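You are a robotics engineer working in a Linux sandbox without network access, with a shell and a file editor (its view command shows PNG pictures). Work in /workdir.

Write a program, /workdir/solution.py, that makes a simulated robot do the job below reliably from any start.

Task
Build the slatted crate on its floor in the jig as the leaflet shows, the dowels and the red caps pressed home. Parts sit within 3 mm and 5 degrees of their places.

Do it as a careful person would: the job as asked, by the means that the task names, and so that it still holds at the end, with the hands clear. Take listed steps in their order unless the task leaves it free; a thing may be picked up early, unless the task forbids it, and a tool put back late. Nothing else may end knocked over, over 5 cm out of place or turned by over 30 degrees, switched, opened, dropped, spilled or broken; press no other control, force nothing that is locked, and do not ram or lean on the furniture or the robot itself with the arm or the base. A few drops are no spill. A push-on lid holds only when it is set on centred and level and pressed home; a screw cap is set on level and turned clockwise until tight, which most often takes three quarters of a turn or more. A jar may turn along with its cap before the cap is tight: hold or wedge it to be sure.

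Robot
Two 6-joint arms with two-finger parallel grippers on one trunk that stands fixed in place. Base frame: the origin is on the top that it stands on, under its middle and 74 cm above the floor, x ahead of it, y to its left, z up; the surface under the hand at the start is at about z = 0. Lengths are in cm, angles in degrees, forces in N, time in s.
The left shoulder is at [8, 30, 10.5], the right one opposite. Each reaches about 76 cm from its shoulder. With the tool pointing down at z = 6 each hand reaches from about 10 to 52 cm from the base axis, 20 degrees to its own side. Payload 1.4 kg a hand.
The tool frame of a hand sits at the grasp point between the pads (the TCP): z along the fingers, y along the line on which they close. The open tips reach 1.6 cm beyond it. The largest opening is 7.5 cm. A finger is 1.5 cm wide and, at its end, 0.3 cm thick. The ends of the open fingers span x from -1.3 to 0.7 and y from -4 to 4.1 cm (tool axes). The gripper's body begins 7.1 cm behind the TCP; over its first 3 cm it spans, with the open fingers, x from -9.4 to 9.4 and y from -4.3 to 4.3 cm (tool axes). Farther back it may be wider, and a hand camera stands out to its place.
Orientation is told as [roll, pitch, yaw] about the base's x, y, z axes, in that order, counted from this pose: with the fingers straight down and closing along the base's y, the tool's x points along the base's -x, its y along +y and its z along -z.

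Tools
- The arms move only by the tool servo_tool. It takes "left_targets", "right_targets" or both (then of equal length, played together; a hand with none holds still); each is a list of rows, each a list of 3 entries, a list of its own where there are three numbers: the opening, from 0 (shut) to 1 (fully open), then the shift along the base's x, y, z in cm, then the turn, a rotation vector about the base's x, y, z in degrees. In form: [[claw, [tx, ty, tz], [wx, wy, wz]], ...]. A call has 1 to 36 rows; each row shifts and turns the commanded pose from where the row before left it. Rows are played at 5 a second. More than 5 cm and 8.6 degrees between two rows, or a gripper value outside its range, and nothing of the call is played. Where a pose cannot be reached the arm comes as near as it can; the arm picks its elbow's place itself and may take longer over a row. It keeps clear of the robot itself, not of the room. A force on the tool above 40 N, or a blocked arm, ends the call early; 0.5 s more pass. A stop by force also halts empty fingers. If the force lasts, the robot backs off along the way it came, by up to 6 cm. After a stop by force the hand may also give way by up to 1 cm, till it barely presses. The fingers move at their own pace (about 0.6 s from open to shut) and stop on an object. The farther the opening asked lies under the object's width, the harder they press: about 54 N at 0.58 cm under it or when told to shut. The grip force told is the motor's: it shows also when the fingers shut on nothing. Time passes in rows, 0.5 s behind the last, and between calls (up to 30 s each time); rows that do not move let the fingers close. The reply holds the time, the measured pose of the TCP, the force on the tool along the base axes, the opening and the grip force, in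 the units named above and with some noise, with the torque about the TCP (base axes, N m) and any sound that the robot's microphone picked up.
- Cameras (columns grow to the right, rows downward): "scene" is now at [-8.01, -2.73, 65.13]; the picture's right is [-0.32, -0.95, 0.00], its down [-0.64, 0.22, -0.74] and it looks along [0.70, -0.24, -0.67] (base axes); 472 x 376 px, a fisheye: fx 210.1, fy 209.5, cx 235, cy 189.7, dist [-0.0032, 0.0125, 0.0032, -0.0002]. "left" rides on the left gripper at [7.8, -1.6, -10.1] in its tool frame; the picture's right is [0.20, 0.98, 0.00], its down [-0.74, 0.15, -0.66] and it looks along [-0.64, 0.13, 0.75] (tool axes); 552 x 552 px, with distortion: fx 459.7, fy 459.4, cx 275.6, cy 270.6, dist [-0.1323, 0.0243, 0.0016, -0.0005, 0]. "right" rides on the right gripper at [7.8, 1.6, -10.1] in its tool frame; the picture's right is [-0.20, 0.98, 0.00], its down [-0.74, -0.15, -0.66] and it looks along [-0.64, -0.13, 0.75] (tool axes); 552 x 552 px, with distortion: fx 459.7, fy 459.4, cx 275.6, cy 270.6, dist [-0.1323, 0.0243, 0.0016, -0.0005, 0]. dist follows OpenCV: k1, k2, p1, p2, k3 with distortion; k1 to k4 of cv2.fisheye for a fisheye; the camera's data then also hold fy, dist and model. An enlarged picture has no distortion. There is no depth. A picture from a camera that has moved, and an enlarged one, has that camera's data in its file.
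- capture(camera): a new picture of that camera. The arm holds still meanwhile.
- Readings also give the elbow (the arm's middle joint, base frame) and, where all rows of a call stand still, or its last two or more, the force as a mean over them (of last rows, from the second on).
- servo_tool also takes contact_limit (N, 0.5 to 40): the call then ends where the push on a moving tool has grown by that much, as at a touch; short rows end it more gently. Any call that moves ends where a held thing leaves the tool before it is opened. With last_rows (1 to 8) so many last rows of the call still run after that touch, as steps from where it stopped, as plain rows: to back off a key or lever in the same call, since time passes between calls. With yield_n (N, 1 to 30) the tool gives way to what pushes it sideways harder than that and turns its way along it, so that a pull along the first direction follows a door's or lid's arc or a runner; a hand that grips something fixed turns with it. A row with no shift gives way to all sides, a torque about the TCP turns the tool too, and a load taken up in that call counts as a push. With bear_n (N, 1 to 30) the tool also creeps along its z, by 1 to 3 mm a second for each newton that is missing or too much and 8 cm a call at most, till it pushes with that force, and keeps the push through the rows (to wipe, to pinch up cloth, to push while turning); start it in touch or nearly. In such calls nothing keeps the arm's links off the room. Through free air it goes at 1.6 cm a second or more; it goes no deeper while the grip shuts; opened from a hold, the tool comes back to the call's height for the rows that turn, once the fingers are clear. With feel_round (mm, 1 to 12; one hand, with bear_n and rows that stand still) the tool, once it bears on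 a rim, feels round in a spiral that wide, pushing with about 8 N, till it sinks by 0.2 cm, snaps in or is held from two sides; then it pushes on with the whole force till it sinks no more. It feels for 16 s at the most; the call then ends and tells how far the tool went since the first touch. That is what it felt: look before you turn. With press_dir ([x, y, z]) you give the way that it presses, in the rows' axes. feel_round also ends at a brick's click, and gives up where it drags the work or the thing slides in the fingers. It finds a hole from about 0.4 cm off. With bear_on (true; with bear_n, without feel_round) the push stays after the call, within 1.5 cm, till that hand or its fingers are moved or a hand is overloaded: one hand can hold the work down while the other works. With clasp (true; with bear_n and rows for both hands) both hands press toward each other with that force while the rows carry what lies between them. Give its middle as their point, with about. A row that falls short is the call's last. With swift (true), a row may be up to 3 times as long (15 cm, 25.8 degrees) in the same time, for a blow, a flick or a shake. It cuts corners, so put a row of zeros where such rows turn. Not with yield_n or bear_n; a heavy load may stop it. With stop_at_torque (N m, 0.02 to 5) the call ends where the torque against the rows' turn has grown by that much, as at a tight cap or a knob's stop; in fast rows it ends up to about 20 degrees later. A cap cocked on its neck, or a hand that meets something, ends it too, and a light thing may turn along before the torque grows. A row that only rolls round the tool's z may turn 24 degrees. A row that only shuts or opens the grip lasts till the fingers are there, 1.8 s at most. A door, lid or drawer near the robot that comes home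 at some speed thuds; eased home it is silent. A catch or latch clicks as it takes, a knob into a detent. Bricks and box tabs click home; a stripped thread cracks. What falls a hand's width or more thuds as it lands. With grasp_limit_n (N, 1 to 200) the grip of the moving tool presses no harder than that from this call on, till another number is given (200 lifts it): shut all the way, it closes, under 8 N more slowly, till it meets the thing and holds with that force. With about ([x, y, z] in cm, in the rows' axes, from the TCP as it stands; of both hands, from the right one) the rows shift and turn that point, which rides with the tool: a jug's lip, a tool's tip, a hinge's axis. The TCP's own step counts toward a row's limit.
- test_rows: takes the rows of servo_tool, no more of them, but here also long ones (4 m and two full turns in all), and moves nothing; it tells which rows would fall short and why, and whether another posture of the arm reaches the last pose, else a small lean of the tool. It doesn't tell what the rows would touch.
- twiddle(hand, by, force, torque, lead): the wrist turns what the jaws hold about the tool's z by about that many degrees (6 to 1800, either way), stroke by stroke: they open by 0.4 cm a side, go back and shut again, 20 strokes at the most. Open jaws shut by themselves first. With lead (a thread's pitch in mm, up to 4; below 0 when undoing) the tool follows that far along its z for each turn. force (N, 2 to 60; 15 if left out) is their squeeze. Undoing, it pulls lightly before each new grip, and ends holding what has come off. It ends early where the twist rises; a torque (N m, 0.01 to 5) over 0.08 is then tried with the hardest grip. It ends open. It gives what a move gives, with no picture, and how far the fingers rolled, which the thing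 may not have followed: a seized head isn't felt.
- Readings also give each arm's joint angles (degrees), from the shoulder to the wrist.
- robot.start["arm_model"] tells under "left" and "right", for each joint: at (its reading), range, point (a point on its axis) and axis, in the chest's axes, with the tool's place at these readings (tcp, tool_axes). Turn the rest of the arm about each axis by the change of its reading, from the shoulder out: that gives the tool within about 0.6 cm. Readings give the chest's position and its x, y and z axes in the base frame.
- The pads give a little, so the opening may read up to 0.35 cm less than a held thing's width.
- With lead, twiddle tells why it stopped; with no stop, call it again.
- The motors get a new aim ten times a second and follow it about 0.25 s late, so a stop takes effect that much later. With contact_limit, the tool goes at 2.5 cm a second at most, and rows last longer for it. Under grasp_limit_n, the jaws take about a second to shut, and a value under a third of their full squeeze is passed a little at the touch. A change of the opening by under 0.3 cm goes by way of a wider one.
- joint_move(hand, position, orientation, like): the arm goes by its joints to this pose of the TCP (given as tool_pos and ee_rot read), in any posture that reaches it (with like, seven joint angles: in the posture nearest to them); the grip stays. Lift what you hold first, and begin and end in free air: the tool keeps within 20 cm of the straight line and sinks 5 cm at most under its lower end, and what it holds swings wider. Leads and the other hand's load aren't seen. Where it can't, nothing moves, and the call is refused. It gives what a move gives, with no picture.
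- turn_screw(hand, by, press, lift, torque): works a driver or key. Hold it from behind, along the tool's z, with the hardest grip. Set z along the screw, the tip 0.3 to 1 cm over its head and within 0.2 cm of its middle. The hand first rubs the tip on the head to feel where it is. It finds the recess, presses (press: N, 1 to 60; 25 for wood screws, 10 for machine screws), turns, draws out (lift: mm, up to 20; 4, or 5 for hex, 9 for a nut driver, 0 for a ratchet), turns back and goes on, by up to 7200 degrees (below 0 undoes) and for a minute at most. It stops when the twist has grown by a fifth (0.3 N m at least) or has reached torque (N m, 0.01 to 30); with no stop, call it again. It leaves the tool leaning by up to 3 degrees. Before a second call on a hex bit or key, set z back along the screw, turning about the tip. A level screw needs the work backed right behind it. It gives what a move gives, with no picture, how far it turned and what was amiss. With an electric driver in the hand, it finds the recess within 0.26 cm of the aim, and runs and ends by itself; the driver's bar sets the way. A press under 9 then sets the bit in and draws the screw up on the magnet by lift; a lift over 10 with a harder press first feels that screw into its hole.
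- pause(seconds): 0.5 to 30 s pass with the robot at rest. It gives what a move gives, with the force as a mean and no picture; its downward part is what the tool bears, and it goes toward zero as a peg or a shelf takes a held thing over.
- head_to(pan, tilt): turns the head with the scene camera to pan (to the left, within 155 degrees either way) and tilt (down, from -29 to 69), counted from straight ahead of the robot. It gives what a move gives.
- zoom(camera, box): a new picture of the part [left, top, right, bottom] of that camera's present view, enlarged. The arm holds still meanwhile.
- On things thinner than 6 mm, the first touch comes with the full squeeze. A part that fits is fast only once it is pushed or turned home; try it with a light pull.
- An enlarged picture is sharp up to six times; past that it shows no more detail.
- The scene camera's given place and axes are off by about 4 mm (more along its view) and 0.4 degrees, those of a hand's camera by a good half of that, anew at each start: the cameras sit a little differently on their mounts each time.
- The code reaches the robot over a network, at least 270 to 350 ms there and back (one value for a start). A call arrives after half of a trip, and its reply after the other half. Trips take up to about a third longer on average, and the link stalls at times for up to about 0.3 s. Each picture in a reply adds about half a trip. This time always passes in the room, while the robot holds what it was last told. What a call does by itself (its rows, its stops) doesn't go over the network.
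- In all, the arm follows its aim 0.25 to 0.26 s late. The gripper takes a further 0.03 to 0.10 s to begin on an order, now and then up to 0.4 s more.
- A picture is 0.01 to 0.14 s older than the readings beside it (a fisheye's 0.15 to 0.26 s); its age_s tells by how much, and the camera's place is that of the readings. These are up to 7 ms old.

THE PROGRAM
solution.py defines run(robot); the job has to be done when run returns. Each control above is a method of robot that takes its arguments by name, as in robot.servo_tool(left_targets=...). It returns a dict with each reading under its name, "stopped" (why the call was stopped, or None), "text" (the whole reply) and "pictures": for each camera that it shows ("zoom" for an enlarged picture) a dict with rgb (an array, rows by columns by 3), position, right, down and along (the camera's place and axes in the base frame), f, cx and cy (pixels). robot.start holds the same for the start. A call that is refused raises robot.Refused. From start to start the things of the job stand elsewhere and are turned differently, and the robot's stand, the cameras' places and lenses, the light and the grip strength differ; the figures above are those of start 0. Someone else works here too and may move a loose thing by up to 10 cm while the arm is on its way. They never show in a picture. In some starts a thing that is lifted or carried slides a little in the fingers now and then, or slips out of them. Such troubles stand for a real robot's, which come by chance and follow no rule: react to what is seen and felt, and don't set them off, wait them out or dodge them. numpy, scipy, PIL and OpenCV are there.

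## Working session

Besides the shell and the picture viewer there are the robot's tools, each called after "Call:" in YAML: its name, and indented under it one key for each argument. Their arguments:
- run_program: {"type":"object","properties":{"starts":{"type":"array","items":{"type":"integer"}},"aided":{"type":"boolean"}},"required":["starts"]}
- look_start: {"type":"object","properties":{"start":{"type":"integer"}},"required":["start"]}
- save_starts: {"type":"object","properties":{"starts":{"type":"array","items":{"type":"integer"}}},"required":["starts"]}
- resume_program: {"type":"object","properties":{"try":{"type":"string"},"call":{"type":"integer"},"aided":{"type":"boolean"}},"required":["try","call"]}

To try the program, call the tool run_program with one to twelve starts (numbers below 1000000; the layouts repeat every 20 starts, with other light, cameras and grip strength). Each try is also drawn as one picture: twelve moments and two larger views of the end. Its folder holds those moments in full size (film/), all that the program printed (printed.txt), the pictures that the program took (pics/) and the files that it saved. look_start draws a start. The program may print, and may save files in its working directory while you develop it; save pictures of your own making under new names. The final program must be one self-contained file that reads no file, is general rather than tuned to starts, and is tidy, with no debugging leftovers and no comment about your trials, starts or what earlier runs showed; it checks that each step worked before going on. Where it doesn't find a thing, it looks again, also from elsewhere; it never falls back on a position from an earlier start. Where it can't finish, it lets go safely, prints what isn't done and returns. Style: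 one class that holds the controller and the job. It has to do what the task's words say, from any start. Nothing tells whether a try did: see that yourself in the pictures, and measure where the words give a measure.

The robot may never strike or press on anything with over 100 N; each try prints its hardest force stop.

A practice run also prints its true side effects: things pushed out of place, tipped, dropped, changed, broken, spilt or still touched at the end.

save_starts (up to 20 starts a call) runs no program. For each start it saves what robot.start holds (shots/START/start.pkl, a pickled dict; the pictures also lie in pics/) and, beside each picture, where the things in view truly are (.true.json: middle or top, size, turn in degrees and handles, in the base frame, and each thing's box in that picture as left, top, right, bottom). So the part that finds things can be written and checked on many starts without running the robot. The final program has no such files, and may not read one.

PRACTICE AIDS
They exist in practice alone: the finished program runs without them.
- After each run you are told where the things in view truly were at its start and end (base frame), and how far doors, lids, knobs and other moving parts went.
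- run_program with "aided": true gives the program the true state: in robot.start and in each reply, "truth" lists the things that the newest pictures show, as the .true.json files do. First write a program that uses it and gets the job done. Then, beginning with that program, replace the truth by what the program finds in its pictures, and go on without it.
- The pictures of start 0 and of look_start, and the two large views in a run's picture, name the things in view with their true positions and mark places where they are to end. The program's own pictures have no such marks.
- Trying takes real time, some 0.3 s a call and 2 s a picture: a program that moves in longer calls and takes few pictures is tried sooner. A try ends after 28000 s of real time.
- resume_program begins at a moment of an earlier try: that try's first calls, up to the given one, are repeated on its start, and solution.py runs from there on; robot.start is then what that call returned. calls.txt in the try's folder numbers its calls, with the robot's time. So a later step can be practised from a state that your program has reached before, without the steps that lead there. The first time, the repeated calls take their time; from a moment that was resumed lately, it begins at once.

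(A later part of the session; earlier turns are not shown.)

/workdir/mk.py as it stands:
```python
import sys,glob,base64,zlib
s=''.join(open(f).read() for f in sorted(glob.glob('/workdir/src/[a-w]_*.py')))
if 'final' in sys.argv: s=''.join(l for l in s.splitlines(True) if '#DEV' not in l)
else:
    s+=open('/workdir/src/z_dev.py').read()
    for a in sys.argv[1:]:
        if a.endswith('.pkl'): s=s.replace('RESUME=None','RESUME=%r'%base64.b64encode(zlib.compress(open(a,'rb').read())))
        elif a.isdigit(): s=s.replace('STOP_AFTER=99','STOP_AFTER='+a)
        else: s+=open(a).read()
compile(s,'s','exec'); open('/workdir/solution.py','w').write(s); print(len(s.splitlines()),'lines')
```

```bash
cd /workdir && cat src/a_geo.py src/b_parts.py; cat c22.py tools.py
```

```text
"""Builds the slatted crate: four dowels, six layers of slats, four caps.

One Kalman filter holds the errors of the arms and cameras and the poses of all
parts. Each picture corrects it, by fitting the parts' outlines to its edges.
Grasps and paths are planned against that model, and each step is checked by
sight, grip width and sound before the next. Lengths are in cm, angles in radians.
"""
import itertools
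import math
from functools import lru_cache
from types import SimpleNamespace as Record

import cv2
import numpy as np
from scipy import ndimage
from scipy.sparse.csgraph import dijkstra
from scipy.spatial import ConvexHull, KDTree
from scipy.spatial.transform import Rotation

DEG = math.pi / 180
EX, EY, EZ = np.eye(3)


# ---------------------------------------------------------------- poses

def pose(R=np.eye(3), p=(0, 0, 0)):
    T = np.eye(4)
    T[:3, :3], T[:3, 3] = R, p
    return T


def turn(vector):
    return cv2.Rodrigues(np.asarray(vector, float))[0]


def turn_vector(R):
    return Rotation.from_matrix(R).as_rotvec()


def hinge(axis, angle, p=(0, 0, 0)):
    """The pose at p, turned about the x, y or z axis (0, 1, 2)."""
    T, i, j = np.eye(4), (axis + 1) % 3, (axis + 2) % 3
    T[i, i] = T[j, j] = math.cos(angle)
    T[j, i] = math.sin(angle)
    T[i, j], T[:3, 3] = -T[j, i], p
    return T


def inverse(T):
    return pose(T[:3, :3].T, -T[:3, 3] @ T[:3, :3])


def carry(T, points):
    return np.asarray(points, float) @ T[:3, :3].T + T[:3, 3]


def shifted(T, shift):
    return pose(T[:3, :3], T[:3, 3] + shift)


def small(step):
    """The pose for a shift and a turn vector, given as six numbers."""
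    return pose(turn(step[3:]), step[:3])


def as_step(T):
    return np.r_[T[:3, 3], turn_vector(T[:3, :3])]


def straight(A, B, shift=1.0, angle=4 * DEG):
    """Poses from A (left out) to B, in steps of at most this shift and angle."""
    step = as_step(inverse(A) @ B)
    count = int(max(size(step[:3]) / shift, size(step[3:]) / angle)) + 1
    return [A @ small(step * (k + 1) / count) for k in range(count)]


def twist_map(T):
    """Takes a small step in the frame T to the same step in T's parent frame."""
    A = np.zeros((6, 6))
    A[:3, :3] = A[3:, 3:] = T[:3, :3]
    A[:3, 3:] = np.cross(T[:3, 3], T[:3, :3].T).T
    return A


def size(vectors):
    return np.linalg.norm(vectors, axis=-1)


def unit(vectors):
    return vectors / (size(vectors)[..., None] + 1e-12)


def heading(vector):
    return math.atan2(vector[1], vector[0])


def circle(count):
    angles = np.arange(count) * 2 * math.pi / count
    return np.c_[np.cos(angles), np.sin(angles), np.zeros(count)]


# ---------------------------------------------------------------- solids
# A solid is an array [piece, face, 4] of the planes that bound its convex pieces.

FACES = 8


def corners(low, high):
    return np.array(list(itertools.product(*zip(low, high))), float)


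def lattice(low, high, spacing):
    axes = [np.linspace(a, b, math.ceil((b - a) / spacing - 1e-6) + 1) for a, b in zip(low, high)]
    return np.stack(np.meshgrid(*axes, indexing="ij"), -1).reshape(-1, 3)


def block(low, high, *cuts):
    """A box, less what lies beyond the cuts (each a point and an outward direction)."""
    planes = [np.r_[-axis, a] for axis, a in zip(np.eye(3), low)]
    planes += [np.r_[axis, -b] for axis, b in zip(np.eye(3), high)]
    planes += [np.r_[out, -np.dot(out, point)] / size(out) for point, out in cuts]
    return np.array([planes + planes[:FACES - len(planes)]])


def column(radius, bottom, top):
    sides = np.c_[circle(6), np.full(6, -radius)]
    return np.array([np.r_[sides, [[0, 0, -1, bottom], [0, 0, 1, -top]]]])


def placed(solid, T):
    return solid @ inverse(T)


def beyond(solid, points):
    """How far each point lies outside each plane: [piece, face, point]."""
    flat = solid.reshape(-1, 4)
    return (flat[:, :3] @ points.T + flat[:, 3:]).reshape(len(solid), FACES, len(points))


def clearance(solid, balls):
    """The least gap between a solid and balls (x, y, z, radius)."""
    if not len(balls):
        return 99.0
    return (beyond(solid, balls[:, :3]).max(1).min(0) - balls[:, 3]).min()


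def hidden(solid, eye, points, margin=0.0):
    """Which points the solid, grown by the margin, hides from the eye."""
    if len(points) > 1000:
        return np.concatenate([hidden(solid, eye, some, margin) for some in np.array_split(points, len(points) // 500)])
    at_eye, at_point = beyond(solid, eye[None]) - margin, beyond(solid, points) - margin
    between = (at_eye.max((1, 2)) > 0) & ~((at_eye > 0) & (at_point > 0)).any(1).all(1)
    at_eye, at_point = at_eye[between], at_point[between]
    share = at_eye / (at_eye - at_point + 1e-12)
    enter = np.where(at_eye > 0, np.where(at_point > 0, 2, share), 0).max(1)
    leave = np.where((at_eye <= 0) & (at_point > 0), share, 1).min(1)
    return (enter < leave).any(0)


def grown(solid, margin):
    return solid - np.array([0, 0, 0, margin])


def balls_at(points, radius):
    return np.c_[points, np.broadcast_to(radius, len(points))]


def carry_balls(T, balls):
    return np.c_[carry(T, balls[:, :3]), balls[:, 3]]


# ---------------------------------------------------------------- the arms

SIDE = {"left": 1.0, "right": -1.0}
OTHER = {"left": "right", "right": "left"}
FOOT = {hand: np.array([6.0, 30 * side, 0]) for hand, side in SIDE.items()}
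SHOULDER_OUT, SHOULDER_UP = 2.0, 10.5
UPPER_ARM, FOREARM, FOREARM_BEND, WRIST = 26.4, 25.224, 13.76 * DEG, 7.35
FOREARM_END = FOREARM * np.array([-math.sin(FOREARM_BEND), 0, math.cos(FOREARM_BEND)])
TOOL_TIP = np.array([4.4, 0, 16.675])
JOINT_MIN = np.array([-148, -88, 23, -88, 8, -118]) * DEG
JOINT_MAX = np.array([173, 118, 165, 88, 172, 118]) * DEG
STIFFNESS = np.array([250, 370, 370, 11, 9, 6]) * 100.0        # N cm per radian
FRICTION_LAG = np.array([0.1, 0.27, 0.27, 0.37, 0.6, 0.65]) * DEG
FULL_GAP = 7.5
POINT_DOWN = np.diag([-1.0, 1.0, -1.0, 1.0])
CAMERA_MOUNT = {
    "left": small(np.r_[7.82, -1.61, -10.03, np.array([-34.36, -27.95, 74.66]) * DEG]),
    "right": small(np.r_[7.82, 1.61, -10.03, np.array([-29.51, -36.24, 96.78]) * DEG]),
}
LINK_SOLIDS = [
    block((-4, -4.5, -10.5), (5.5, 4.5, 4)),
    block((-3.3, -3.5, -3), (3.3, 3.5, 29.7)),
    np.r_[block((-9.2, -4.8, -3.5), (3.4, 4.8, 9), ((3.4, 0, 1.5), (1, 0, 1)), ((-9.2, 0, 4), (-1, 0, -1))),
          block((-9, -3.4, 6), (-3, 3.4, 27.5))],
    np.r_[block((-3.2, -3.8, -3.2), (3.2, 3.8, 4.5)), block((-8.3, -3.2, 2), (-2.5, 3.2, 10.4))],
]
PALM_SOLID = np.r_[
    block((-9.7, -4.5, -9.2), (0.8, 4.5, -6.3)),
    placed(column(2.9, -20, -9), pose(p=(-4.4, 0, 0))),
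]
FINGER_SOLID = np.r_[
    block((-7.5, 0, -0.5), (0.65, 0.6, 1.65), ((-0.7, 0, 1.65), (-1, 0, 0.89)), ((0, 0.28, 1.65), (0, 1, 0.15))),
    block((-7.5, 0, -6.3), (0.65, 2, -0.5), ((-0.7, 0, 1.65), (-1, 0, 0.89)), ((0, 0.6, -0.5), (0, 1, 0.29))),
    block((-9.8, 0, -6.3), (-4.5, 2, -3.2), ((-5, 0, -3.2), (-0.38, 0, 1))),
]


def link_poses(arm, q):
    """The frames behind each of the six joints, then the tool's."""
    side = SIDE[arm.hand]
    steps = [
        arm.parent.T @ hinge(2, -side * q[0], SHOULDER_UP * EZ),
        hinge(1, q[1], (SHOULDER_OUT, 0, 0)),
        hinge(1, q[2], (0, 0, UPPER_ARM)),
        hinge(1, q[3], FOREARM_END),
        hinge(0, -side * (q[4] - math.pi / 2), (0, 0, WRIST)),
        hinge(2, -side * q[5]),
        pose(p=TOOL_TIP),
    ]
    return np.array(list(itertools.accumulate(steps, np.matmul)))


def tool_pose(arm, q):
    return link_poses(arm, q)[6]


def joint_twists(arm, links):
    """The step of the tool, in the base frame, per radian of each joint."""
    side = SIDE[arm.hand]
    axes = links[range(6), :3, [2, 1, 1, 1, 0, 2]] * np.array([[-side], [1], [1], [1], [-side], [-side]])
    return np.r_[np.cross(links[:6, :3, 3], axes).T, axes.T]


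def levers(arm, links, point):
    """The torque on each joint per newton that pushes down on the point."""
    twists = joint_twists(arm, links)
    return -(twists[2] + twists[3] * point[1] - twists[4] * point[0])


def joints_for(arm, T):
    """The joint angles for a tool pose; None beyond the arm's length."""
    side, foot = SIDE[arm.hand], arm.parent.T
    R = foot[:3, :3].T @ T[:3, :3]
    x, y, z = (T[:3, 3] - foot[:3, 3]) @ foot[:3, :3] - R @ TOOL_TIP
    swing = math.atan2(y, x)
    R = hinge(2, -swing)[:3, :3] @ R
    pitch = math.atan2(R[0, 2], R[2, 2]) % (2 * math.pi)
    R = hinge(1, -pitch)[:3, :3] @ R
    out = math.hypot(x, y) - SHOULDER_OUT - WRIST * math.sin(pitch)
    up = z - SHOULDER_UP - WRIST * math.cos(pitch)
    cosine = (out * out + up * up - UPPER_ARM ** 2 - FOREARM ** 2) / (2 * UPPER_ARM * FOREARM)
    if abs(cosine) >= 1:
        return None
    elbow = math.acos(cosine)
    shoulder = math.atan2(out, up) - math.atan2(FOREARM * math.sin(elbow), UPPER_ARM + FOREARM * cosine)
    elbow += FOREARM_BEND
    return np.array([-side * swing, shoulder, elbow, pitch - shoulder - elbow,
                     math.pi / 2 - side * math.atan2(-R[1, 2], R[2, 2]), -side * math.atan2(-R[0, 1], R[0, 0])])


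def joint_room(q):
    """The angle that is left to the nearest joint stop."""
    return min((q - JOINT_MIN).min(), (JOINT_MAX - q).min())


def aimed(p, yaw, pitch=0.0, roll=0.0):
    """A tool pose: fingers down, their tips then pitched toward the yaw's heading."""
    return hinge(2, yaw, p) @ hinge(0, roll) @ hinge(1, -pitch) @ POINT_DOWN


@lru_cache(maxsize=None)
def gripper(hand, gap):
    """The hand's solid in the tool frame, and the points of it that can lie lowest."""
    side = -SIDE[hand]
    finger = placed(FINGER_SOLID, pose(p=(0, gap / 2, 0)))
    camera = corners((-1.35, -1.35, -2.7), (1.35, 1.35, 0.05))
    strut = placed(block((1, -0.6, -12.7), (12.5, 0.6, -10.7)), hinge(2, side * 0.137, (-4.4, 0, 0)))
    solid = np.r_[finger, finger * [1, -1, 1, 1], PALM_SOLID, strut,
                  placed(block(camera[0], camera[-1]), CAMERA_MOUNT[hand])]
    tips = corners((-0.7, -gap / 2 - 0.28, 1.65), (0.65, gap / 2 + 0.28, 1.65))[::2]
    wide = max(4.5, gap / 2 + 2)
    bulges = np.r_[corners((-9.8, -wide, -9.2), (0.8, wide, -5.1)), carry(CAMERA_MOUNT[hand], camera)]
    return Record(solid=solid, tips=tips, bulges=bulges)


def arm_solid(links):
    return np.concatenate([placed(solid, T) for solid, T in zip(LINK_SOLIDS, links)])


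def arm_balls(arm, links):
    """Balls that cover an arm: five for its upper arm, then the rest."""
    spans = [(1, (0, 0, 0), (0, 0, 21), 5, 3.7), (2, (0, 0, 0), (-6, 0, 6), 3, 5.5),
             (2, (-6, 0, 10), (-6, 0, 24.5), 5, 4.2), (3, (-6, 0, 7), (0, 0, 7), 3, 4),
             (6, (-4.4, 0, -14), (-4.4, 0, -8), 3, 4), (6, (-7.5, 0, -7), (-1.5, 0, -7), 3, 5.5),
             (6, (-2, 0, -3), (0, 0, 0), 2, 4), (6, (1, 0, -11.5), (8.6, -1.8 * SIDE[arm.hand], -11), 3, 2.3)]
    return np.concatenate([balls_at(carry(links[k], np.linspace(a, b, n)), r) for k, a, b, n, r in spans])


def stand_balls():
    """Balls that cover the arms' base plates and the mast of the scene camera."""
    plates = [lattice((-2.7, -9, 1), (2.7, 9, 1), 1.4) + foot for foot in FOOT.values()]
    columns = [lattice((0, 0, 3), (0, 0, 7), 2) + foot for foot in FOOT.values()]
    return np.r_[balls_at(np.concatenate(plates + [circle(20) * 4.3 + EZ]), 1.1),
                 balls_at(np.concatenate(columns + [np.linspace((0, 0, 3), (-13, 0, 60), 20)]), 3.6)]


# ---------------------------------------------------------------- the kit
# A bar's frame is in the middle of its slat, x along it. The floor's is between
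# its four holes, level with their mouths. Dowels and caps have theirs at the foot.

SLAT_HALF_WIDTH, SLAT_THICK = 1.2, 1.6
DOWEL_LENGTH, DOWEL_RADIUS, DOWEL_DEPTH = 12.4, 0.5, 1.6
CAP_HEIGHT, CAP_RADIUS, CAP_DEPTH = 2.1, 1.2, 1.2
SNAP_TRAVEL = 0.4
FLOOR_TOP, RACK_FOOT, RACK_TOP = 2.8, 0.6, 3.2
DOWEL_TOP = DOWEL_LENGTH - DOWEL_DEPTH
SOCKETS = np.array([[6.0, 10, 0], [6, -10, 0], [-6, 10, 0], [-6, -10, 0]])
LONG_SIDES, SHORT_SIDES = [(0, 1), (2, 3)], [(0, 2), (1, 3)]
EDGE_ROUNDING = np.array([[0.01, 0.01, 0.09], [-0.01, -0.01, -0.01]])
LAYERS = ["long", "short", "green", "short", "long", "handle"]


def edge_marks(a, b, spacing=0.7, inset=0.25):
    """Points along an edge, short of its ends, each with the edge's direction."""
    a, b = np.array(a, float), np.array(b, float)
    along = unit(b - a)
    count = int(np.clip(size(b - a) / spacing, 4, 22))
    return np.c_[np.linspace(a + inset * along, b - inset * along, count), np.tile(along, (count, 1))]


def box_balls(low, high):
    """Points along a box's edges, and balls that fill it."""
    low, high = np.array(low, float), np.array(high, float)
    points = lattice(low, high, 0.81)
    on_edge = (np.isclose(points, low) | np.isclose(points, high)).sum(1) > 1
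    radius = (high - low).min() / 2
    return np.r_[balls_at(points[on_edge], 0.0), balls_at(lattice(low + radius, high - radius, 1.5), radius)]


def box_shape(name, colour, boxes, holes=(), reach=0.0, plain=()):
    """A part made of boxes; holes are (centre, radius, 1 in a top face or -1 in a bottom face)."""
    edges = []
    for low, high in boxes:
        span = np.array([low, high]) + EDGE_ROUNDING
        for axis, first, second in itertools.product(range(3), (0, 1), (0, 1)):
            u, v = (axis + 1) % 3, (axis + 2) % 3
            ends = span.copy()
            ends[:, u], ends[:, v] = span[first, u], span[second, v]
            normals = np.eye(3)[[u, v]] * [[2 * first - 1], [2 * second - 1]]
            edges.append(Record(marks=edge_marks(*ends), normals=normals, widths=(span[1] - span[0])[[v, u]]))
    boxes = list(boxes) + list(plain)
    return Record(name=name, colour=colour, edges=edges, holes=holes, rings=None, reach=reach,
                  solid=np.concatenate([block(*box) for box in boxes]),
                  hull=np.concatenate([corners(*box) for box in boxes]),
                  balls=np.concatenate([box_balls(*box) for box in boxes]))


def bar_shape(name, colour, reach, extra=(), plain=()):
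    half = np.array([reach + 2, SLAT_HALF_WIDTH, SLAT_THICK / 2])
    holes = [(np.array([end * reach, 0, face * half[2]]), 0.54, face) for face in (1, -1) for end in (1, -1)]
    return box_shape(name, colour, [(-half, half), *extra], holes, reach, plain)


def round_shape(name, colour, profile):
    """A turned part, from its radius at each height."""
    rings = np.concatenate([circle(32) * radius + height * EZ for height, radius in profile])
    top, radius = np.max(profile, 0)
    if top > 4 * radius:
        balls = balls_at(lattice((0, 0, 0.4), (0, 0, top - 0.4), 0.4), radius)
    else:
        balls = balls_at(np.r_[rings[::2], rings[::4] * [0.5, 0.5, 1], [[0, 0, 0], [0, 0, top]]], 0.0)
    return Record(name=name, colour=colour, edges=[], holes=(), rings=rings, reach=0.0,
                  solid=column(radius, 0, top), hull=rings[::4], balls=balls)


BATTENS = [((-8, y - 1.2, -1.6), (8, y + 1.2, 0)) for y in (-10, 10)]
SHAPES = {shape.name: shape for shape in [
    bar_shape("long", "wood", 10.0),
    bar_shape("green", "green", 10.0),
    bar_shape("short", "wood", 6.0),
    bar_shape("handle", "brown", 6.0, [((-4, -0.7, 2.6), (4, 0.7, 3.8))],
              [((-4, -0.7, 0.8), (-2.8, 0.7, 2.6)), ((2.8, -0.7, 0.8), (4, 0.7, 2.6))]),
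    round_shape("dowel", "wood", [(0, 0.39), (0.11, DOWEL_RADIUS), (12.29, DOWEL_RADIUS), (DOWEL_LENGTH, 0.39)]),
    round_shape("cap", "red", [(0, CAP_RADIUS), (1.5, CAP_RADIUS), (CAP_HEIGHT, 0.6)]),
    box_shape("floor", "wood", BATTENS, [(socket, 0.52, 1) for socket in SOCKETS],
              plain=[((-8, -12, -2.2), (8, 12, -1.62))]),
]}
JIG_BOXES = [((-10.2, -14.2, -2.8), (10.2, 14.2, -2.25)),
             ((8.2, -8.8, -2.2), (9.8, 8.8, -0.9)), ((-9.8, -8.8, -2.2), (-8.2, 8.8, -0.9)),
             ((-4.5, 12.2, -2.2), (4.5, 13.8, -0.9)), ((-4.5, -13.8, -2.2), (4.5, -12.2, -0.9))]
RACK_BOX, RACK_HOLES = ((-9.6, -1.8, 0), (9.6, 1.8, RACK_TOP)), np.array([-7.5, -2.5, 2.5, 7.5])
FINGER_OUTLINE = [(-1.91, 0, 0), (-0.49, 0, 1.54), (0.62, 0, 1.54), (0.62, 0.28, 1.54), (0.62, 0.55, 0)]


def finger_outline():
    """The edges of the open fingers that their own camera sees against the room."""
    line = np.array(FINGER_OUTLINE) + FULL_GAP / 2 * EY
    return [edge_marks(a * flip, b * flip, 0.25, 0.08)
            for flip in ([1, 1, 1], [1, -1, 1]) for a, b in zip(line, line[1:])]


def outline(shape, eye, focal):
    """The edges of a part that face the eye (in the part's frame), each as rows of point and direction."""
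    if shape.rings is not None:
        return round_outline(shape.rings, eye)
    lines = []
    for edge in shape.edges:
        sight = eye - edge.marks[:, :3]
        pixels = sight @ edge.normals.T * edge.widths * focal / (sight ** 2).sum(1, keepdims=True)
        narrow, wide = pixels.min(1), pixels.max(1)
        lines.append(edge.marks[(wide > 3) & ((narrow < 0) | (narrow > 3.5))])
    for centre, radius, face in shape.holes:
        if unit(eye - centre)[2] * face > 0.3:
            lines.append(np.c_[centre + radius * circle(16), np.cross(EZ, circle(16))])
    return lines


def round_outline(rings, eye):
    sight = unit(rings.mean(0) - eye)
    across = unit(np.cross(sight, EZ + 1e-3 * EX))
    rays = rings - eye
    flat = rays @ np.array([across, np.cross(sight, across)]).T / (rays @ sight)[:, None]
    rim = rings[ConvexHull(flat).vertices]
    lines, ends = [], []
    for a, b in zip(rim, np.roll(rim, -1, 0)):
        if size(b - a) > 1:
            lines.append(edge_marks(a, b, 0.3, 0.15))
        else:
            ends.append(np.r_[(a + b) / 2, unit(b - a)])
    ends = np.array(ends)
    upper = ends[:, 2] > rings[:, 2].max() / 2
    return lines + [ends[upper], ends[~upper]]

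from rp import *
def top(d):
    k=3; im=np.full((90*k,190*k,3),255,np.uint8); px=lambda p:(int((95-p[1])*k),int((75-p[0])*k))
    for p in d.unsafe: cv2.circle(im,px(p),2,(200,200,200),-1)
    for B,c in ((d.obstacles(),(0,120,0)),(d.furniture[d.furniture[:,2]<5],(0,0,0)),(d.clutter,(255,0,0)),(d.clutter[d.clutter[:,2]>5],(0,0,255))):
        for p in B: cv2.circle(im,px(p),1,c,-1)
    return im
def state(f):
    d=Dev(Replay('011_start0'),io.StringIO()); d.restore(open(f,'rb').read()); d.checkpoint=lambda:None; return d
if __name__=='__main__': sheet([top(state(f)) for f in sys.argv[1:]],cols=4,size=340,labels=sys.argv[1:])
import glob, pickle, json, sys, os
import numpy as np
from PIL import Image, ImageDraw
np.set_printoptions(precision=2,suppress=True,linewidth=180)
def rundir(k=-1):
    if isinstance(k,str): return glob.glob("/workdir/runs/*"+k)[0]
    ds=sorted(glob.glob('/workdir/runs/*'),key=lambda s:(int(os.path.basename(s).split('_')[0])))
    return ds[k] if k<0 else [d for d in ds if int(os.path.basename(d).split('_')[0])==k][0]
def picfiles(d):
    fs=sorted(glob.glob(d+'/pics/*.png'),key=lambda s:int(os.path.basename(s).split('_')[0]))
    return [f for f in fs if not os.path.basename(f).startswith('000_')]
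def loadpic(f):
    p=json.load(open(f[:-4]+'.json')); p={k:(np.array(v,float) if isinstance(v,list) else v) for k,v in p.items()}
    p['rgb']=np.array(Image.open(f).convert('RGB')); return p
def load(k=-1):
    d=rundir(k); L=pickle.load(open(d+'/log.pkl','rb')); fs=picfiles(d); out=[]
    for n,name,kw,r,last in L[1:]:
        for c in r['pictures']:
            p=loadpic(fs[len(out)]); p.update(n=n,cam=kw.get('camera'),kind=name,r=last,truth=r.get('truth')); out.append(p)
    return L,out
def sheet(ims,out='/workdir/v/a.png',cols=3,size=None,labels=None):
    ims=[Image.fromarray(np.ascontiguousarray(np.clip(i,0,255)).astype(np.uint8)) if isinstance(i,np.ndarray) else Image.open(i) for i in ims]
    if size: ims=[i.resize((size,int(size*i.height/i.width)),Image.LANCZOS) for i in ims]
    w=max(i.width for i in ims);h=max(i.height for i in ims); cols=min(cols,len(ims))
    W=Image.new('RGB',(w*cols,h*((len(ims)+cols-1)//cols)))
    for j,i in enumerate(ims):
        W.paste(i,((j%cols)*w,(j//cols)*h)); ImageDraw.Draw(W).text(((j%cols)*w+3,(j//cols)*h+3),str(j if labels is None else labels[j]),fill=(255,0,255))
    W.save(out)
```

```bash
cd /workdir && python mk.py 4
```

```text
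2149 lines
```

Call:
run_program:
  starts: [0,2,6]
  aided: true

```text
start 0: the program ran to its end; ended at 473 s after 330 calls; force stops 0; side effects: none; picture: runs/013_start0/film.png
truly, at the start (base frame, cm): long drilled slat middle [22.9, 21.3, 0.8], turned 86.0 degrees; long drilled slat middle [38.3, 20.7, 0.8], turned -87.0 degrees; short drilled slat middle [19.4, -37.6, 0.8], turned 43.0 degrees; short drilled slat middle [61.7, -39.6, 0.8], turned -56.0 degrees; green slat middle [27.8, 20.0, 0.8], turned -90.0 degrees; green slat middle [44.9, 18.5, 0.8], turned -95.0 degrees; short drilled slat middle [14.7, -4.3, 0.8], turned 88.0 degrees; short drilled slat middle [57.6, -18.2, 0.8], turned -35.0 degrees; long drilled slat middle [49.8, 20.0, 0.8], turned -90.0 degrees; long drilled slat middle [33.3, 20.0, 0.8], turned -90.0 degrees; crate handle middle [38.6, -36.7, 2.3], turned -85.0 degrees; crate handle middle [49.9, -35.3, 2.3], turned -87.0 degrees; corner dowel middle [23.8, -51.0, 6.8], turned -90.0 degrees; dowel cap middle [20.2, -14.9, 1.1], turned -169.0 degrees; dowel cap middle [31.6, -41.8, 1.1], turned -142.0 degrees; dowel cap middle [20.3, 5.4, 1.1], turned 32.0 degrees
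truly, at the end (base frame, cm): long drilled slat middle [22.9, 21.3, 0.8], turned 86.0 degrees; long drilled slat middle [38.3, 20.7, 0.8], turned -87.0 degrees; short drilled slat middle [19.4, -37.6, 0.8], turned 43.0 degrees; short drilled slat middle [61.7, -39.6, 0.8], turned -56.0 degrees; green slat middle [27.8, 20.0, 0.8], turned -90.0 degrees; green slat middle [44.9, 18.5, 0.8], turned -95.0 degrees; short drilled slat middle [14.7, -4.3, 0.8], turned 88.0 degrees; short drilled slat middle [57.6, -18.2, 0.8], turned -35.0 degrees; long drilled slat middle [49.8, 20.0, 0.8], turned -90.0 degrees; long drilled slat middle [33.3, 20.0, 0.8], turned -90.0 degrees; crate handle middle [38.6, -36.7, 2.3], turned -85.0 degrees; crate handle middle [49.9, -35.3, 2.3], turned -87.0 degrees; corner dowel middle [29.3, -20.0, 7.4], turned -15.0 degrees; corner dowel middle [41.3, -20.0, 7.4], turned -30.0 degrees; corner dowel middle [29.3, 0.0, 7.4], turned -14.0 degrees; corner dowel middle [41.3, 0.0, 7.4], turned -14.0 degrees
FAIL KeyboardInterrupt() calls 330 pics 139 real 613 cpu 24 left 16

start 2: the program ran to its end; ended at 427 s after 301 calls; force stops 0; side effects: cr dowel2 is still touched; picture: runs/013_start2/film.png
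truly, at the start (base frame, cm): long drilled slat middle [10.3, -2.5, 0.8], turned 98.0 degrees; long drilled slat middle [39.3, 11.9, 0.8], turned -85.0 degrees; short drilled slat middle [16.0, -33.5, 0.8], turned -96.0 degrees; short drilled slat middle [33.8, -46.9, 0.8], turned -89.0 degrees; green slat middle [17.1, -1.0, 0.8], turned -92.0 degrees; green slat middle [44.6, 11.2, 0.8], turned -90.0 degrees; short drilled slat middle [19.6, -48.7, 0.8], turned 8.0 degrees; long drilled slat middle [49.4, 8.5, 0.8], turned -91.0 degrees; long drilled slat middle [29.8, 12.9, 0.8], turned -67.0 degrees; crate handle middle [60.0, -29.2, 2.3], turned 100.0 degrees; crate handle middle [55.2, -53.2, 2.3], turned -40.0 degrees; corner dowel middle [23.8, -61.0, 6.8], turned -90.0 degrees; corner dowel middle [28.8, -61.0, 6.8], turned -90.0 degrees; corner dowel middle [33.8, -61.0, 6.8], turned -90.0 degrees; dowel cap middle [21.6, -33.3, 1.1], turned 47.0 degrees; dowel cap middle [21.7, -12.2, 1.1], turned 10.0 degrees
truly, at the end (base frame, cm): long drilled slat middle [10.3, -2.5, 0.8], turned 98.0 degrees; long drilled slat middle [39.3, 11.9, 0.8], turned -85.0 degrees; short drilled slat middle [16.0, -33.5, 0.8], turned -96.0 degrees; short drilled slat middle [33.8, -46.9, 0.8], turned -89.0 degrees; green slat middle [17.1, -1.0, 0.8], turned -92.0 degrees; green slat middle [44.6, 11.2, 0.8], turned -90.0 degrees; short drilled slat middle [19.6, -48.7, 0.8], turned 8.0 degrees; short drilled slat middle [55.4, -64.7, 0.8], turned -171.0 degrees; long drilled slat middle [49.4, 8.5, 0.8], turned -91.0 degrees; long drilled slat middle [29.8, 12.9, 0.8], turned -67.0 degrees; crate handle middle [60.0, -29.2, 2.3], turned 100.0 degrees; crate handle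 middle [55.2, -53.2, 2.3], turned -40.0 degrees; corner dowel middle [41.3, -30.0, 7.4], turned -31.0 degrees; corner dowel middle [28.8, -61.0, 6.8], turned -90.0 degrees; corner dowel middle [29.2, -10.0, 9.1], turned -1.0 degrees; corner dowel middle [41.3, -10.0, 7.4], turned -16.0 degrees
FAIL RuntimeError("the dowel won't line up") calls 301 pics 123 real 553 cpu 22 left 18

start 6: the program ran to its end; ended at 549 s after 326 calls; force stops 0; side effects: none; picture: runs/013_start6/film.png
truly, at the start (base frame, cm): long drilled slat middle [13.4, 50.9, 0.8], turned 86.0 degrees; long drilled slat middle [39.2, 48.8, 0.8], turned -93.0 degrees; short drilled slat middle [28.9, -6.9, 0.8], turned -64.0 degrees; short drilled slat middle [54.6, 12.9, 0.8], turned -45.0 degrees; green slat middle [23.4, 50.9, 0.8], turned -85.0 degrees; green slat middle [44.9, 47.2, 0.8], turned -95.0 degrees; short drilled slat middle [64.1, -3.9, 0.8], turned -70.0 degrees; short drilled slat middle [38.1, -6.1, 0.8], turned -90.0 degrees; long drilled slat middle [50.5, 43.5, 0.8], turned -92.0 degrees; long drilled slat middle [33.0, 51.9, 0.8], turned -93.0 degrees; crate handle middle [15.8, 1.6, 2.3], turned 85.0 degrees; crate handle middle [55.4, -19.8, 2.3], turned -163.0 degrees; corner dowel middle [23.8, -21.0, 6.8], turned -90.0 degrees; corner dowel middle [28.8, -21.0, 6.8], turned -90.0 degrees; corner dowel middle [33.8, -21.0, 6.8], turned -90.0 degrees; corner dowel middle [38.8, -21.0, 6.8], turned -90.0 degrees
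truly, at the end (base frame, cm): long drilled slat middle [13.4, 50.9, 0.8], turned 86.0 degrees; long drilled slat middle [39.2, 48.8, 0.8], turned -93.0 degrees; short drilled slat middle [28.9, -6.9, 0.8], turned -64.0 degrees; short drilled slat middle [54.6, 12.9, 0.8], turned -45.0 degrees; green slat middle [23.4, 50.9, 0.8], turned -85.0 degrees; green slat middle [44.9, 47.2, 0.8], turned -95.0 degrees; short drilled slat middle [64.1, -3.9, 0.8], turned -70.0 degrees; short drilled slat middle [38.1, -6.1, 0.8], turned -90.0 degrees; long drilled slat middle [50.5, 43.5, 0.8], turned -92.0 degrees; long drilled slat middle [33.0, 51.9, 0.8], turned -93.0 degrees; crate handle middle [15.8, 1.6, 2.3], turned 85.0 degrees; crate handle middle [55.4, -19.8, 2.3], turned -163.0 degrees; corner dowel middle [41.4, 29.9, 7.4], turned -15.0 degrees; corner dowel middle [29.3, 30.0, 7.4], turned -31.0 degrees; corner dowel middle [29.3, 10.0, 7.4], turned -44.0 degrees; corner dowel middle [41.2, 9.9, 7.4], turned -60.0 degrees
FAIL KeyboardInterrupt() calls 326 pics 127 real 672 cpu 28 left 16
```

```bash
cd /workdir && ls runs/013_start0 && grep -v '^[0-9]*     v' runs/013_start0/log.txt | cut -c1-200 | head -90; echo; grep -v '^[0-9]*     v' runs/013_start2/log.txt | cut -c1-200 | tail -45 | head -22
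```

```text
calls.txt
film
film.png
log.pkl
log.txt
moves.pkl
pics
printed.txt
solution.py
state137.pkl
state193.pkl
state244.pkl
state330.pkl
state79.pkl
views.pkl
79 fit_dowel (0,) === t 149.2 real 161
79 pick right dowel [ 38.8 -51.1   0.6] cost 0.5 gap 4.4 at [ 0.  -0.   8.2] pitch/roll [16.   1.1] q [-32.  20.  88.  56.  91.  -3.]
90 stand_dowel right
106   line_up [ 0.1  0.3 -0.2]
107   lower 0.8 [-1.8 -1.6  4.1] [5.8, 4.2, 7.5]
119   line_up [0.3 0.  0.7]
120   lower 0.8 [-0.1 -0.1  2. ] [7.2, 5.4, 2.0]
122   lower 0.8666735607060698 [-0.6 -0.5  5.7] [5.8, 4.5, 6.3]
123   press 8 False [-0.5 -0.9 -0.4] [5.9, 4.6, 5.6] [-0.  -0.8  1.5 -1.   0.1 -0. ]
124   press 13 False [-0.6 -0.5 -1. ] [0.6, 0.3, 5.7] [ 0.1 -0.6  1.1 -0.7  0.2 -0. ]
125   press 17 False [ 0.1 -1.1 -5.1] [5.7, 4.6, 7.4] [-0.   0.2 -0.4  0.5  0.2 -0. ]
126   press 21 False [-0.  -2.1 -7.7] [3.5, 3.1, 14.1] [-0.1 -0.3  0.5 -0.1  0.2 -0. ]
127   press 25 False [-0.8 -2.2 -9.6] [2.0, 2.2, 17.8] [-0.  -0.2  0.3  0.2  0.3 -0. ]
128    ! ['heard: snap']
128   press 29 True [ -0.9  -2.5 -14. ] [-2.7, -1.2, 15.6] [-0.   0.4 -0.8  1.   0.4 -0. ]
137 fit_dowel (2,) === t 229.7 real 268
137 pick right dowel [ 33.7 -51.3   0.6] cost 0.1 gap 4.4 at [0.  0.  8.2] pitch/roll [10.6  0.9] q [-37.  17.  93.  60.  90.  -7.]
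145 stand_dowel right
160   line_up [ 0.5  1.2 -0.3]
168   line_up [1.9 1.3 1.1]
176   line_up [-0.5  0.5  0.3]
177   lower 0.8 [0.7 0.5 0. ] [3.0, 4.0, 4.7]
179   lower 0.6657613944463916 [-0.1  0.7  2.6] [2.4, 3.7, 6.5]
180   press 8 False [ 0.7 -0.6 -1. ] [-1.6, -3.3, 3.4] [-0.1  0.  -0.   0.   0.1 -0.1]
181   press 13 False [ 1.1 -1.1 -2.2] [2.3, 2.0, 12.3] [-0.1  0.1 -0.1  0.2  0.2 -0. ]
182   press 17 False [ 0.5 -0.7 -3.6] [1.1, 2.2, 15.2] [ 0.   0.1 -0.1  0.2  0.3 -0.1]
183   press 21 False [ 1.4 -1.1 -5.6] [-0.2, -0.1, 15.1] [-0.1  0.4 -0.6  0.6  0.3 -0.1]
184    ! ['heard: snap']
184   press 25 True [ 1.8 -1.8 -8.8] [0.5, 1.3, 20.4] [-0.2  0.4 -0.6  0.6  0.3 -0.2]
193 fit_dowel (1,) === t 312.2 real 376
193 pick right dowel [ 28.7 -51.3   0.6] cost 0.1 gap 4.4 at [0.  0.  8.2] pitch/roll [10.7  0.8] q [-43.   8. 103.  58.  92.   2.]
203 stand_dowel right
216   line_up [0.5 1.2 0.8]
224   line_up [-1.8 -0.9  0.3]
228   line_up [ 0.2 -0.  -0.2]
229   lower 0.8 [ 0.3  0.1 -0.2] [5.3, 2.1, 7.1]
231   lower 0.5739238348973486 [ 0.2 -0.3  0.9] [4.4, -0.4, 10.1]
232   press 8 False [-0.1 -0.2 -0.4] [2.9, 0.7, 11.6] [-0.1 -0.1  0.2 -0.2 -0.1  0. ]
233   press 13 False [ 0.  -0.3 -1.6] [2.0, 0.5, 14.1] [-0. -0.  0. -0. -0. -0.]
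234   press 17 False [-0.1  0.  -2.7] [0.5, -0.6, 17.1] [ 0.   0.2 -0.2  0.3  0.   0. ]
235    ! ['heard: snap']
235   press 21 True [-0.1 -0.7 -6.3] [-0.6, -0.3, 15.6] [-0.1  0.  -0.1  0.1  0.  -0. ]
244 fit_dowel (3,) === t 376.2 real 468
244 pick right dowel [ 23.6 -51.3   0.6] cost 0.1 gap 4.4 at [-0.   0.   8.2] pitch/roll [10.5  0.9] q [-50.   1. 111.  58.  90.  -5.]
255 stand_dowel right
266   line_up [-0.5  0.3 -0.4]
267   lower 0.8 [-1.5 -0.7  4.2] [-0.1, 0.2, 19.2]
279   line_up [-0.9 -0.6 -0.3]
285   line_up [-0.5  0.  -1.1]
293   line_up [-0.6  0.2  0.4]
294   lower 0.8 [-1.3 -0.6  3.4] [0.2, 1.6, 17.3]
306   line_up [1.3 1.1 1.4]
314   line_up [-0.   0.1 -0.3]
315   lower 0.8 [ 0.1 -0.  -0.1] [0.1, 0.1, 5.3]
317   lower 0.6188800041122422 [0.1 0.  1.8] [0.5, -0.6, 9.2]
318   press 8 False [ 0.2 -0.3 -0.8] [-2.6, -0.5, 9.6] [-0.2 -0.1  0.1 -0.1 -0.1 -0.1]
319   press 13 False [-0.2 -0.1 -1.4] [1.2, 0.8, 14.3] [-0. -0.  0.  0. -0. -0.]
320   press 17 False [-0.  -0.6 -3. ] [-0.1, 0.0, 17.7] [-0.2  0.1 -0.1  0.1 -0.1 -0.1]
321    ! ['heard: snap']
321   press 21 True [-0.3 -0.7 -6.1] [-0.4, 0.6, 13.3] [-0.2 -0.1  0.1  0.  -0.1 -0.1]
330 Traceback (most recent call last):
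  File "solution.py", line 2146, in run
    else: d.build()
          ~~~~~~~^^
  File "solution.py", line 2063, in build
    self.work()
    ~~~~~~~~~^^
  File "solution.py", line 2068, in work
    step(*arguments)
    ~~~~^^^^^^^^^^^^
  File "solution.py", line 2131, in g
    if 20-len(self.todo)>=STOP_AFTER: raise KeyboardInterrupt
                                      ^^^^^^^^^^^^^^^^^^^^^^^
KeyboardInterrupt


178   press 17 False [ 0.4 -0.8 -2.4] [-2.6, 1.3, 12.5] [-0.   0.6 -0.8  0.7  0.2 -0. ]
179   press 21 False [-0.2 -0.8 -4.2] [-1.0, 1.0, 16.3] [ 0.   0.3 -0.4  0.4  0.3 -0.1]
180    ! ['heard: snap']
180   press 25 True [-0.6 -1.5 -8.1] [1.8, 1.9, 19.5] [-0.2  0.1 -0.1  0.3  0.2 -0.1]
189 fit_dowel (2,) === t 301.1 real 364
189 pick right dowel [ 33.8 -61.3   0.6] cost 0.1 gap 4.4 at [0.  0.  8.2] pitch/roll [10.9  0.7] q [-49.  33.  70.  67.  91.  -4.]
200 stand_dowel right
216   line_up [ 1.8 -0.8  0.3]
224   line_up [-0.3 -2.5 -0.7]
232   line_up [-1.3  0.6  0.3]
240   line_up [-1.1 -1.2  1.5]
248   line_up [ 0.6 -0.2 -0.7]
249   lower 0.8 [0.2 0.2 3.7] [-0.1, -0.2, 21.0]
261   line_up [ 0.3 -0.2 -1.2]
269   line_up [-0.4 -0.8 -0. ]
277   line_up [-0.7 -0.5 -0.4]
285   line_up [ 2.6 -0.9  1.2]
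293   line_up [-0.9 -0.7 -0.6]
301   line_up [-1.  -0.3 -1.2]
301 Traceback (most recent call last):
  File "solution.py", line 2146, in run
    else: d.build()
```

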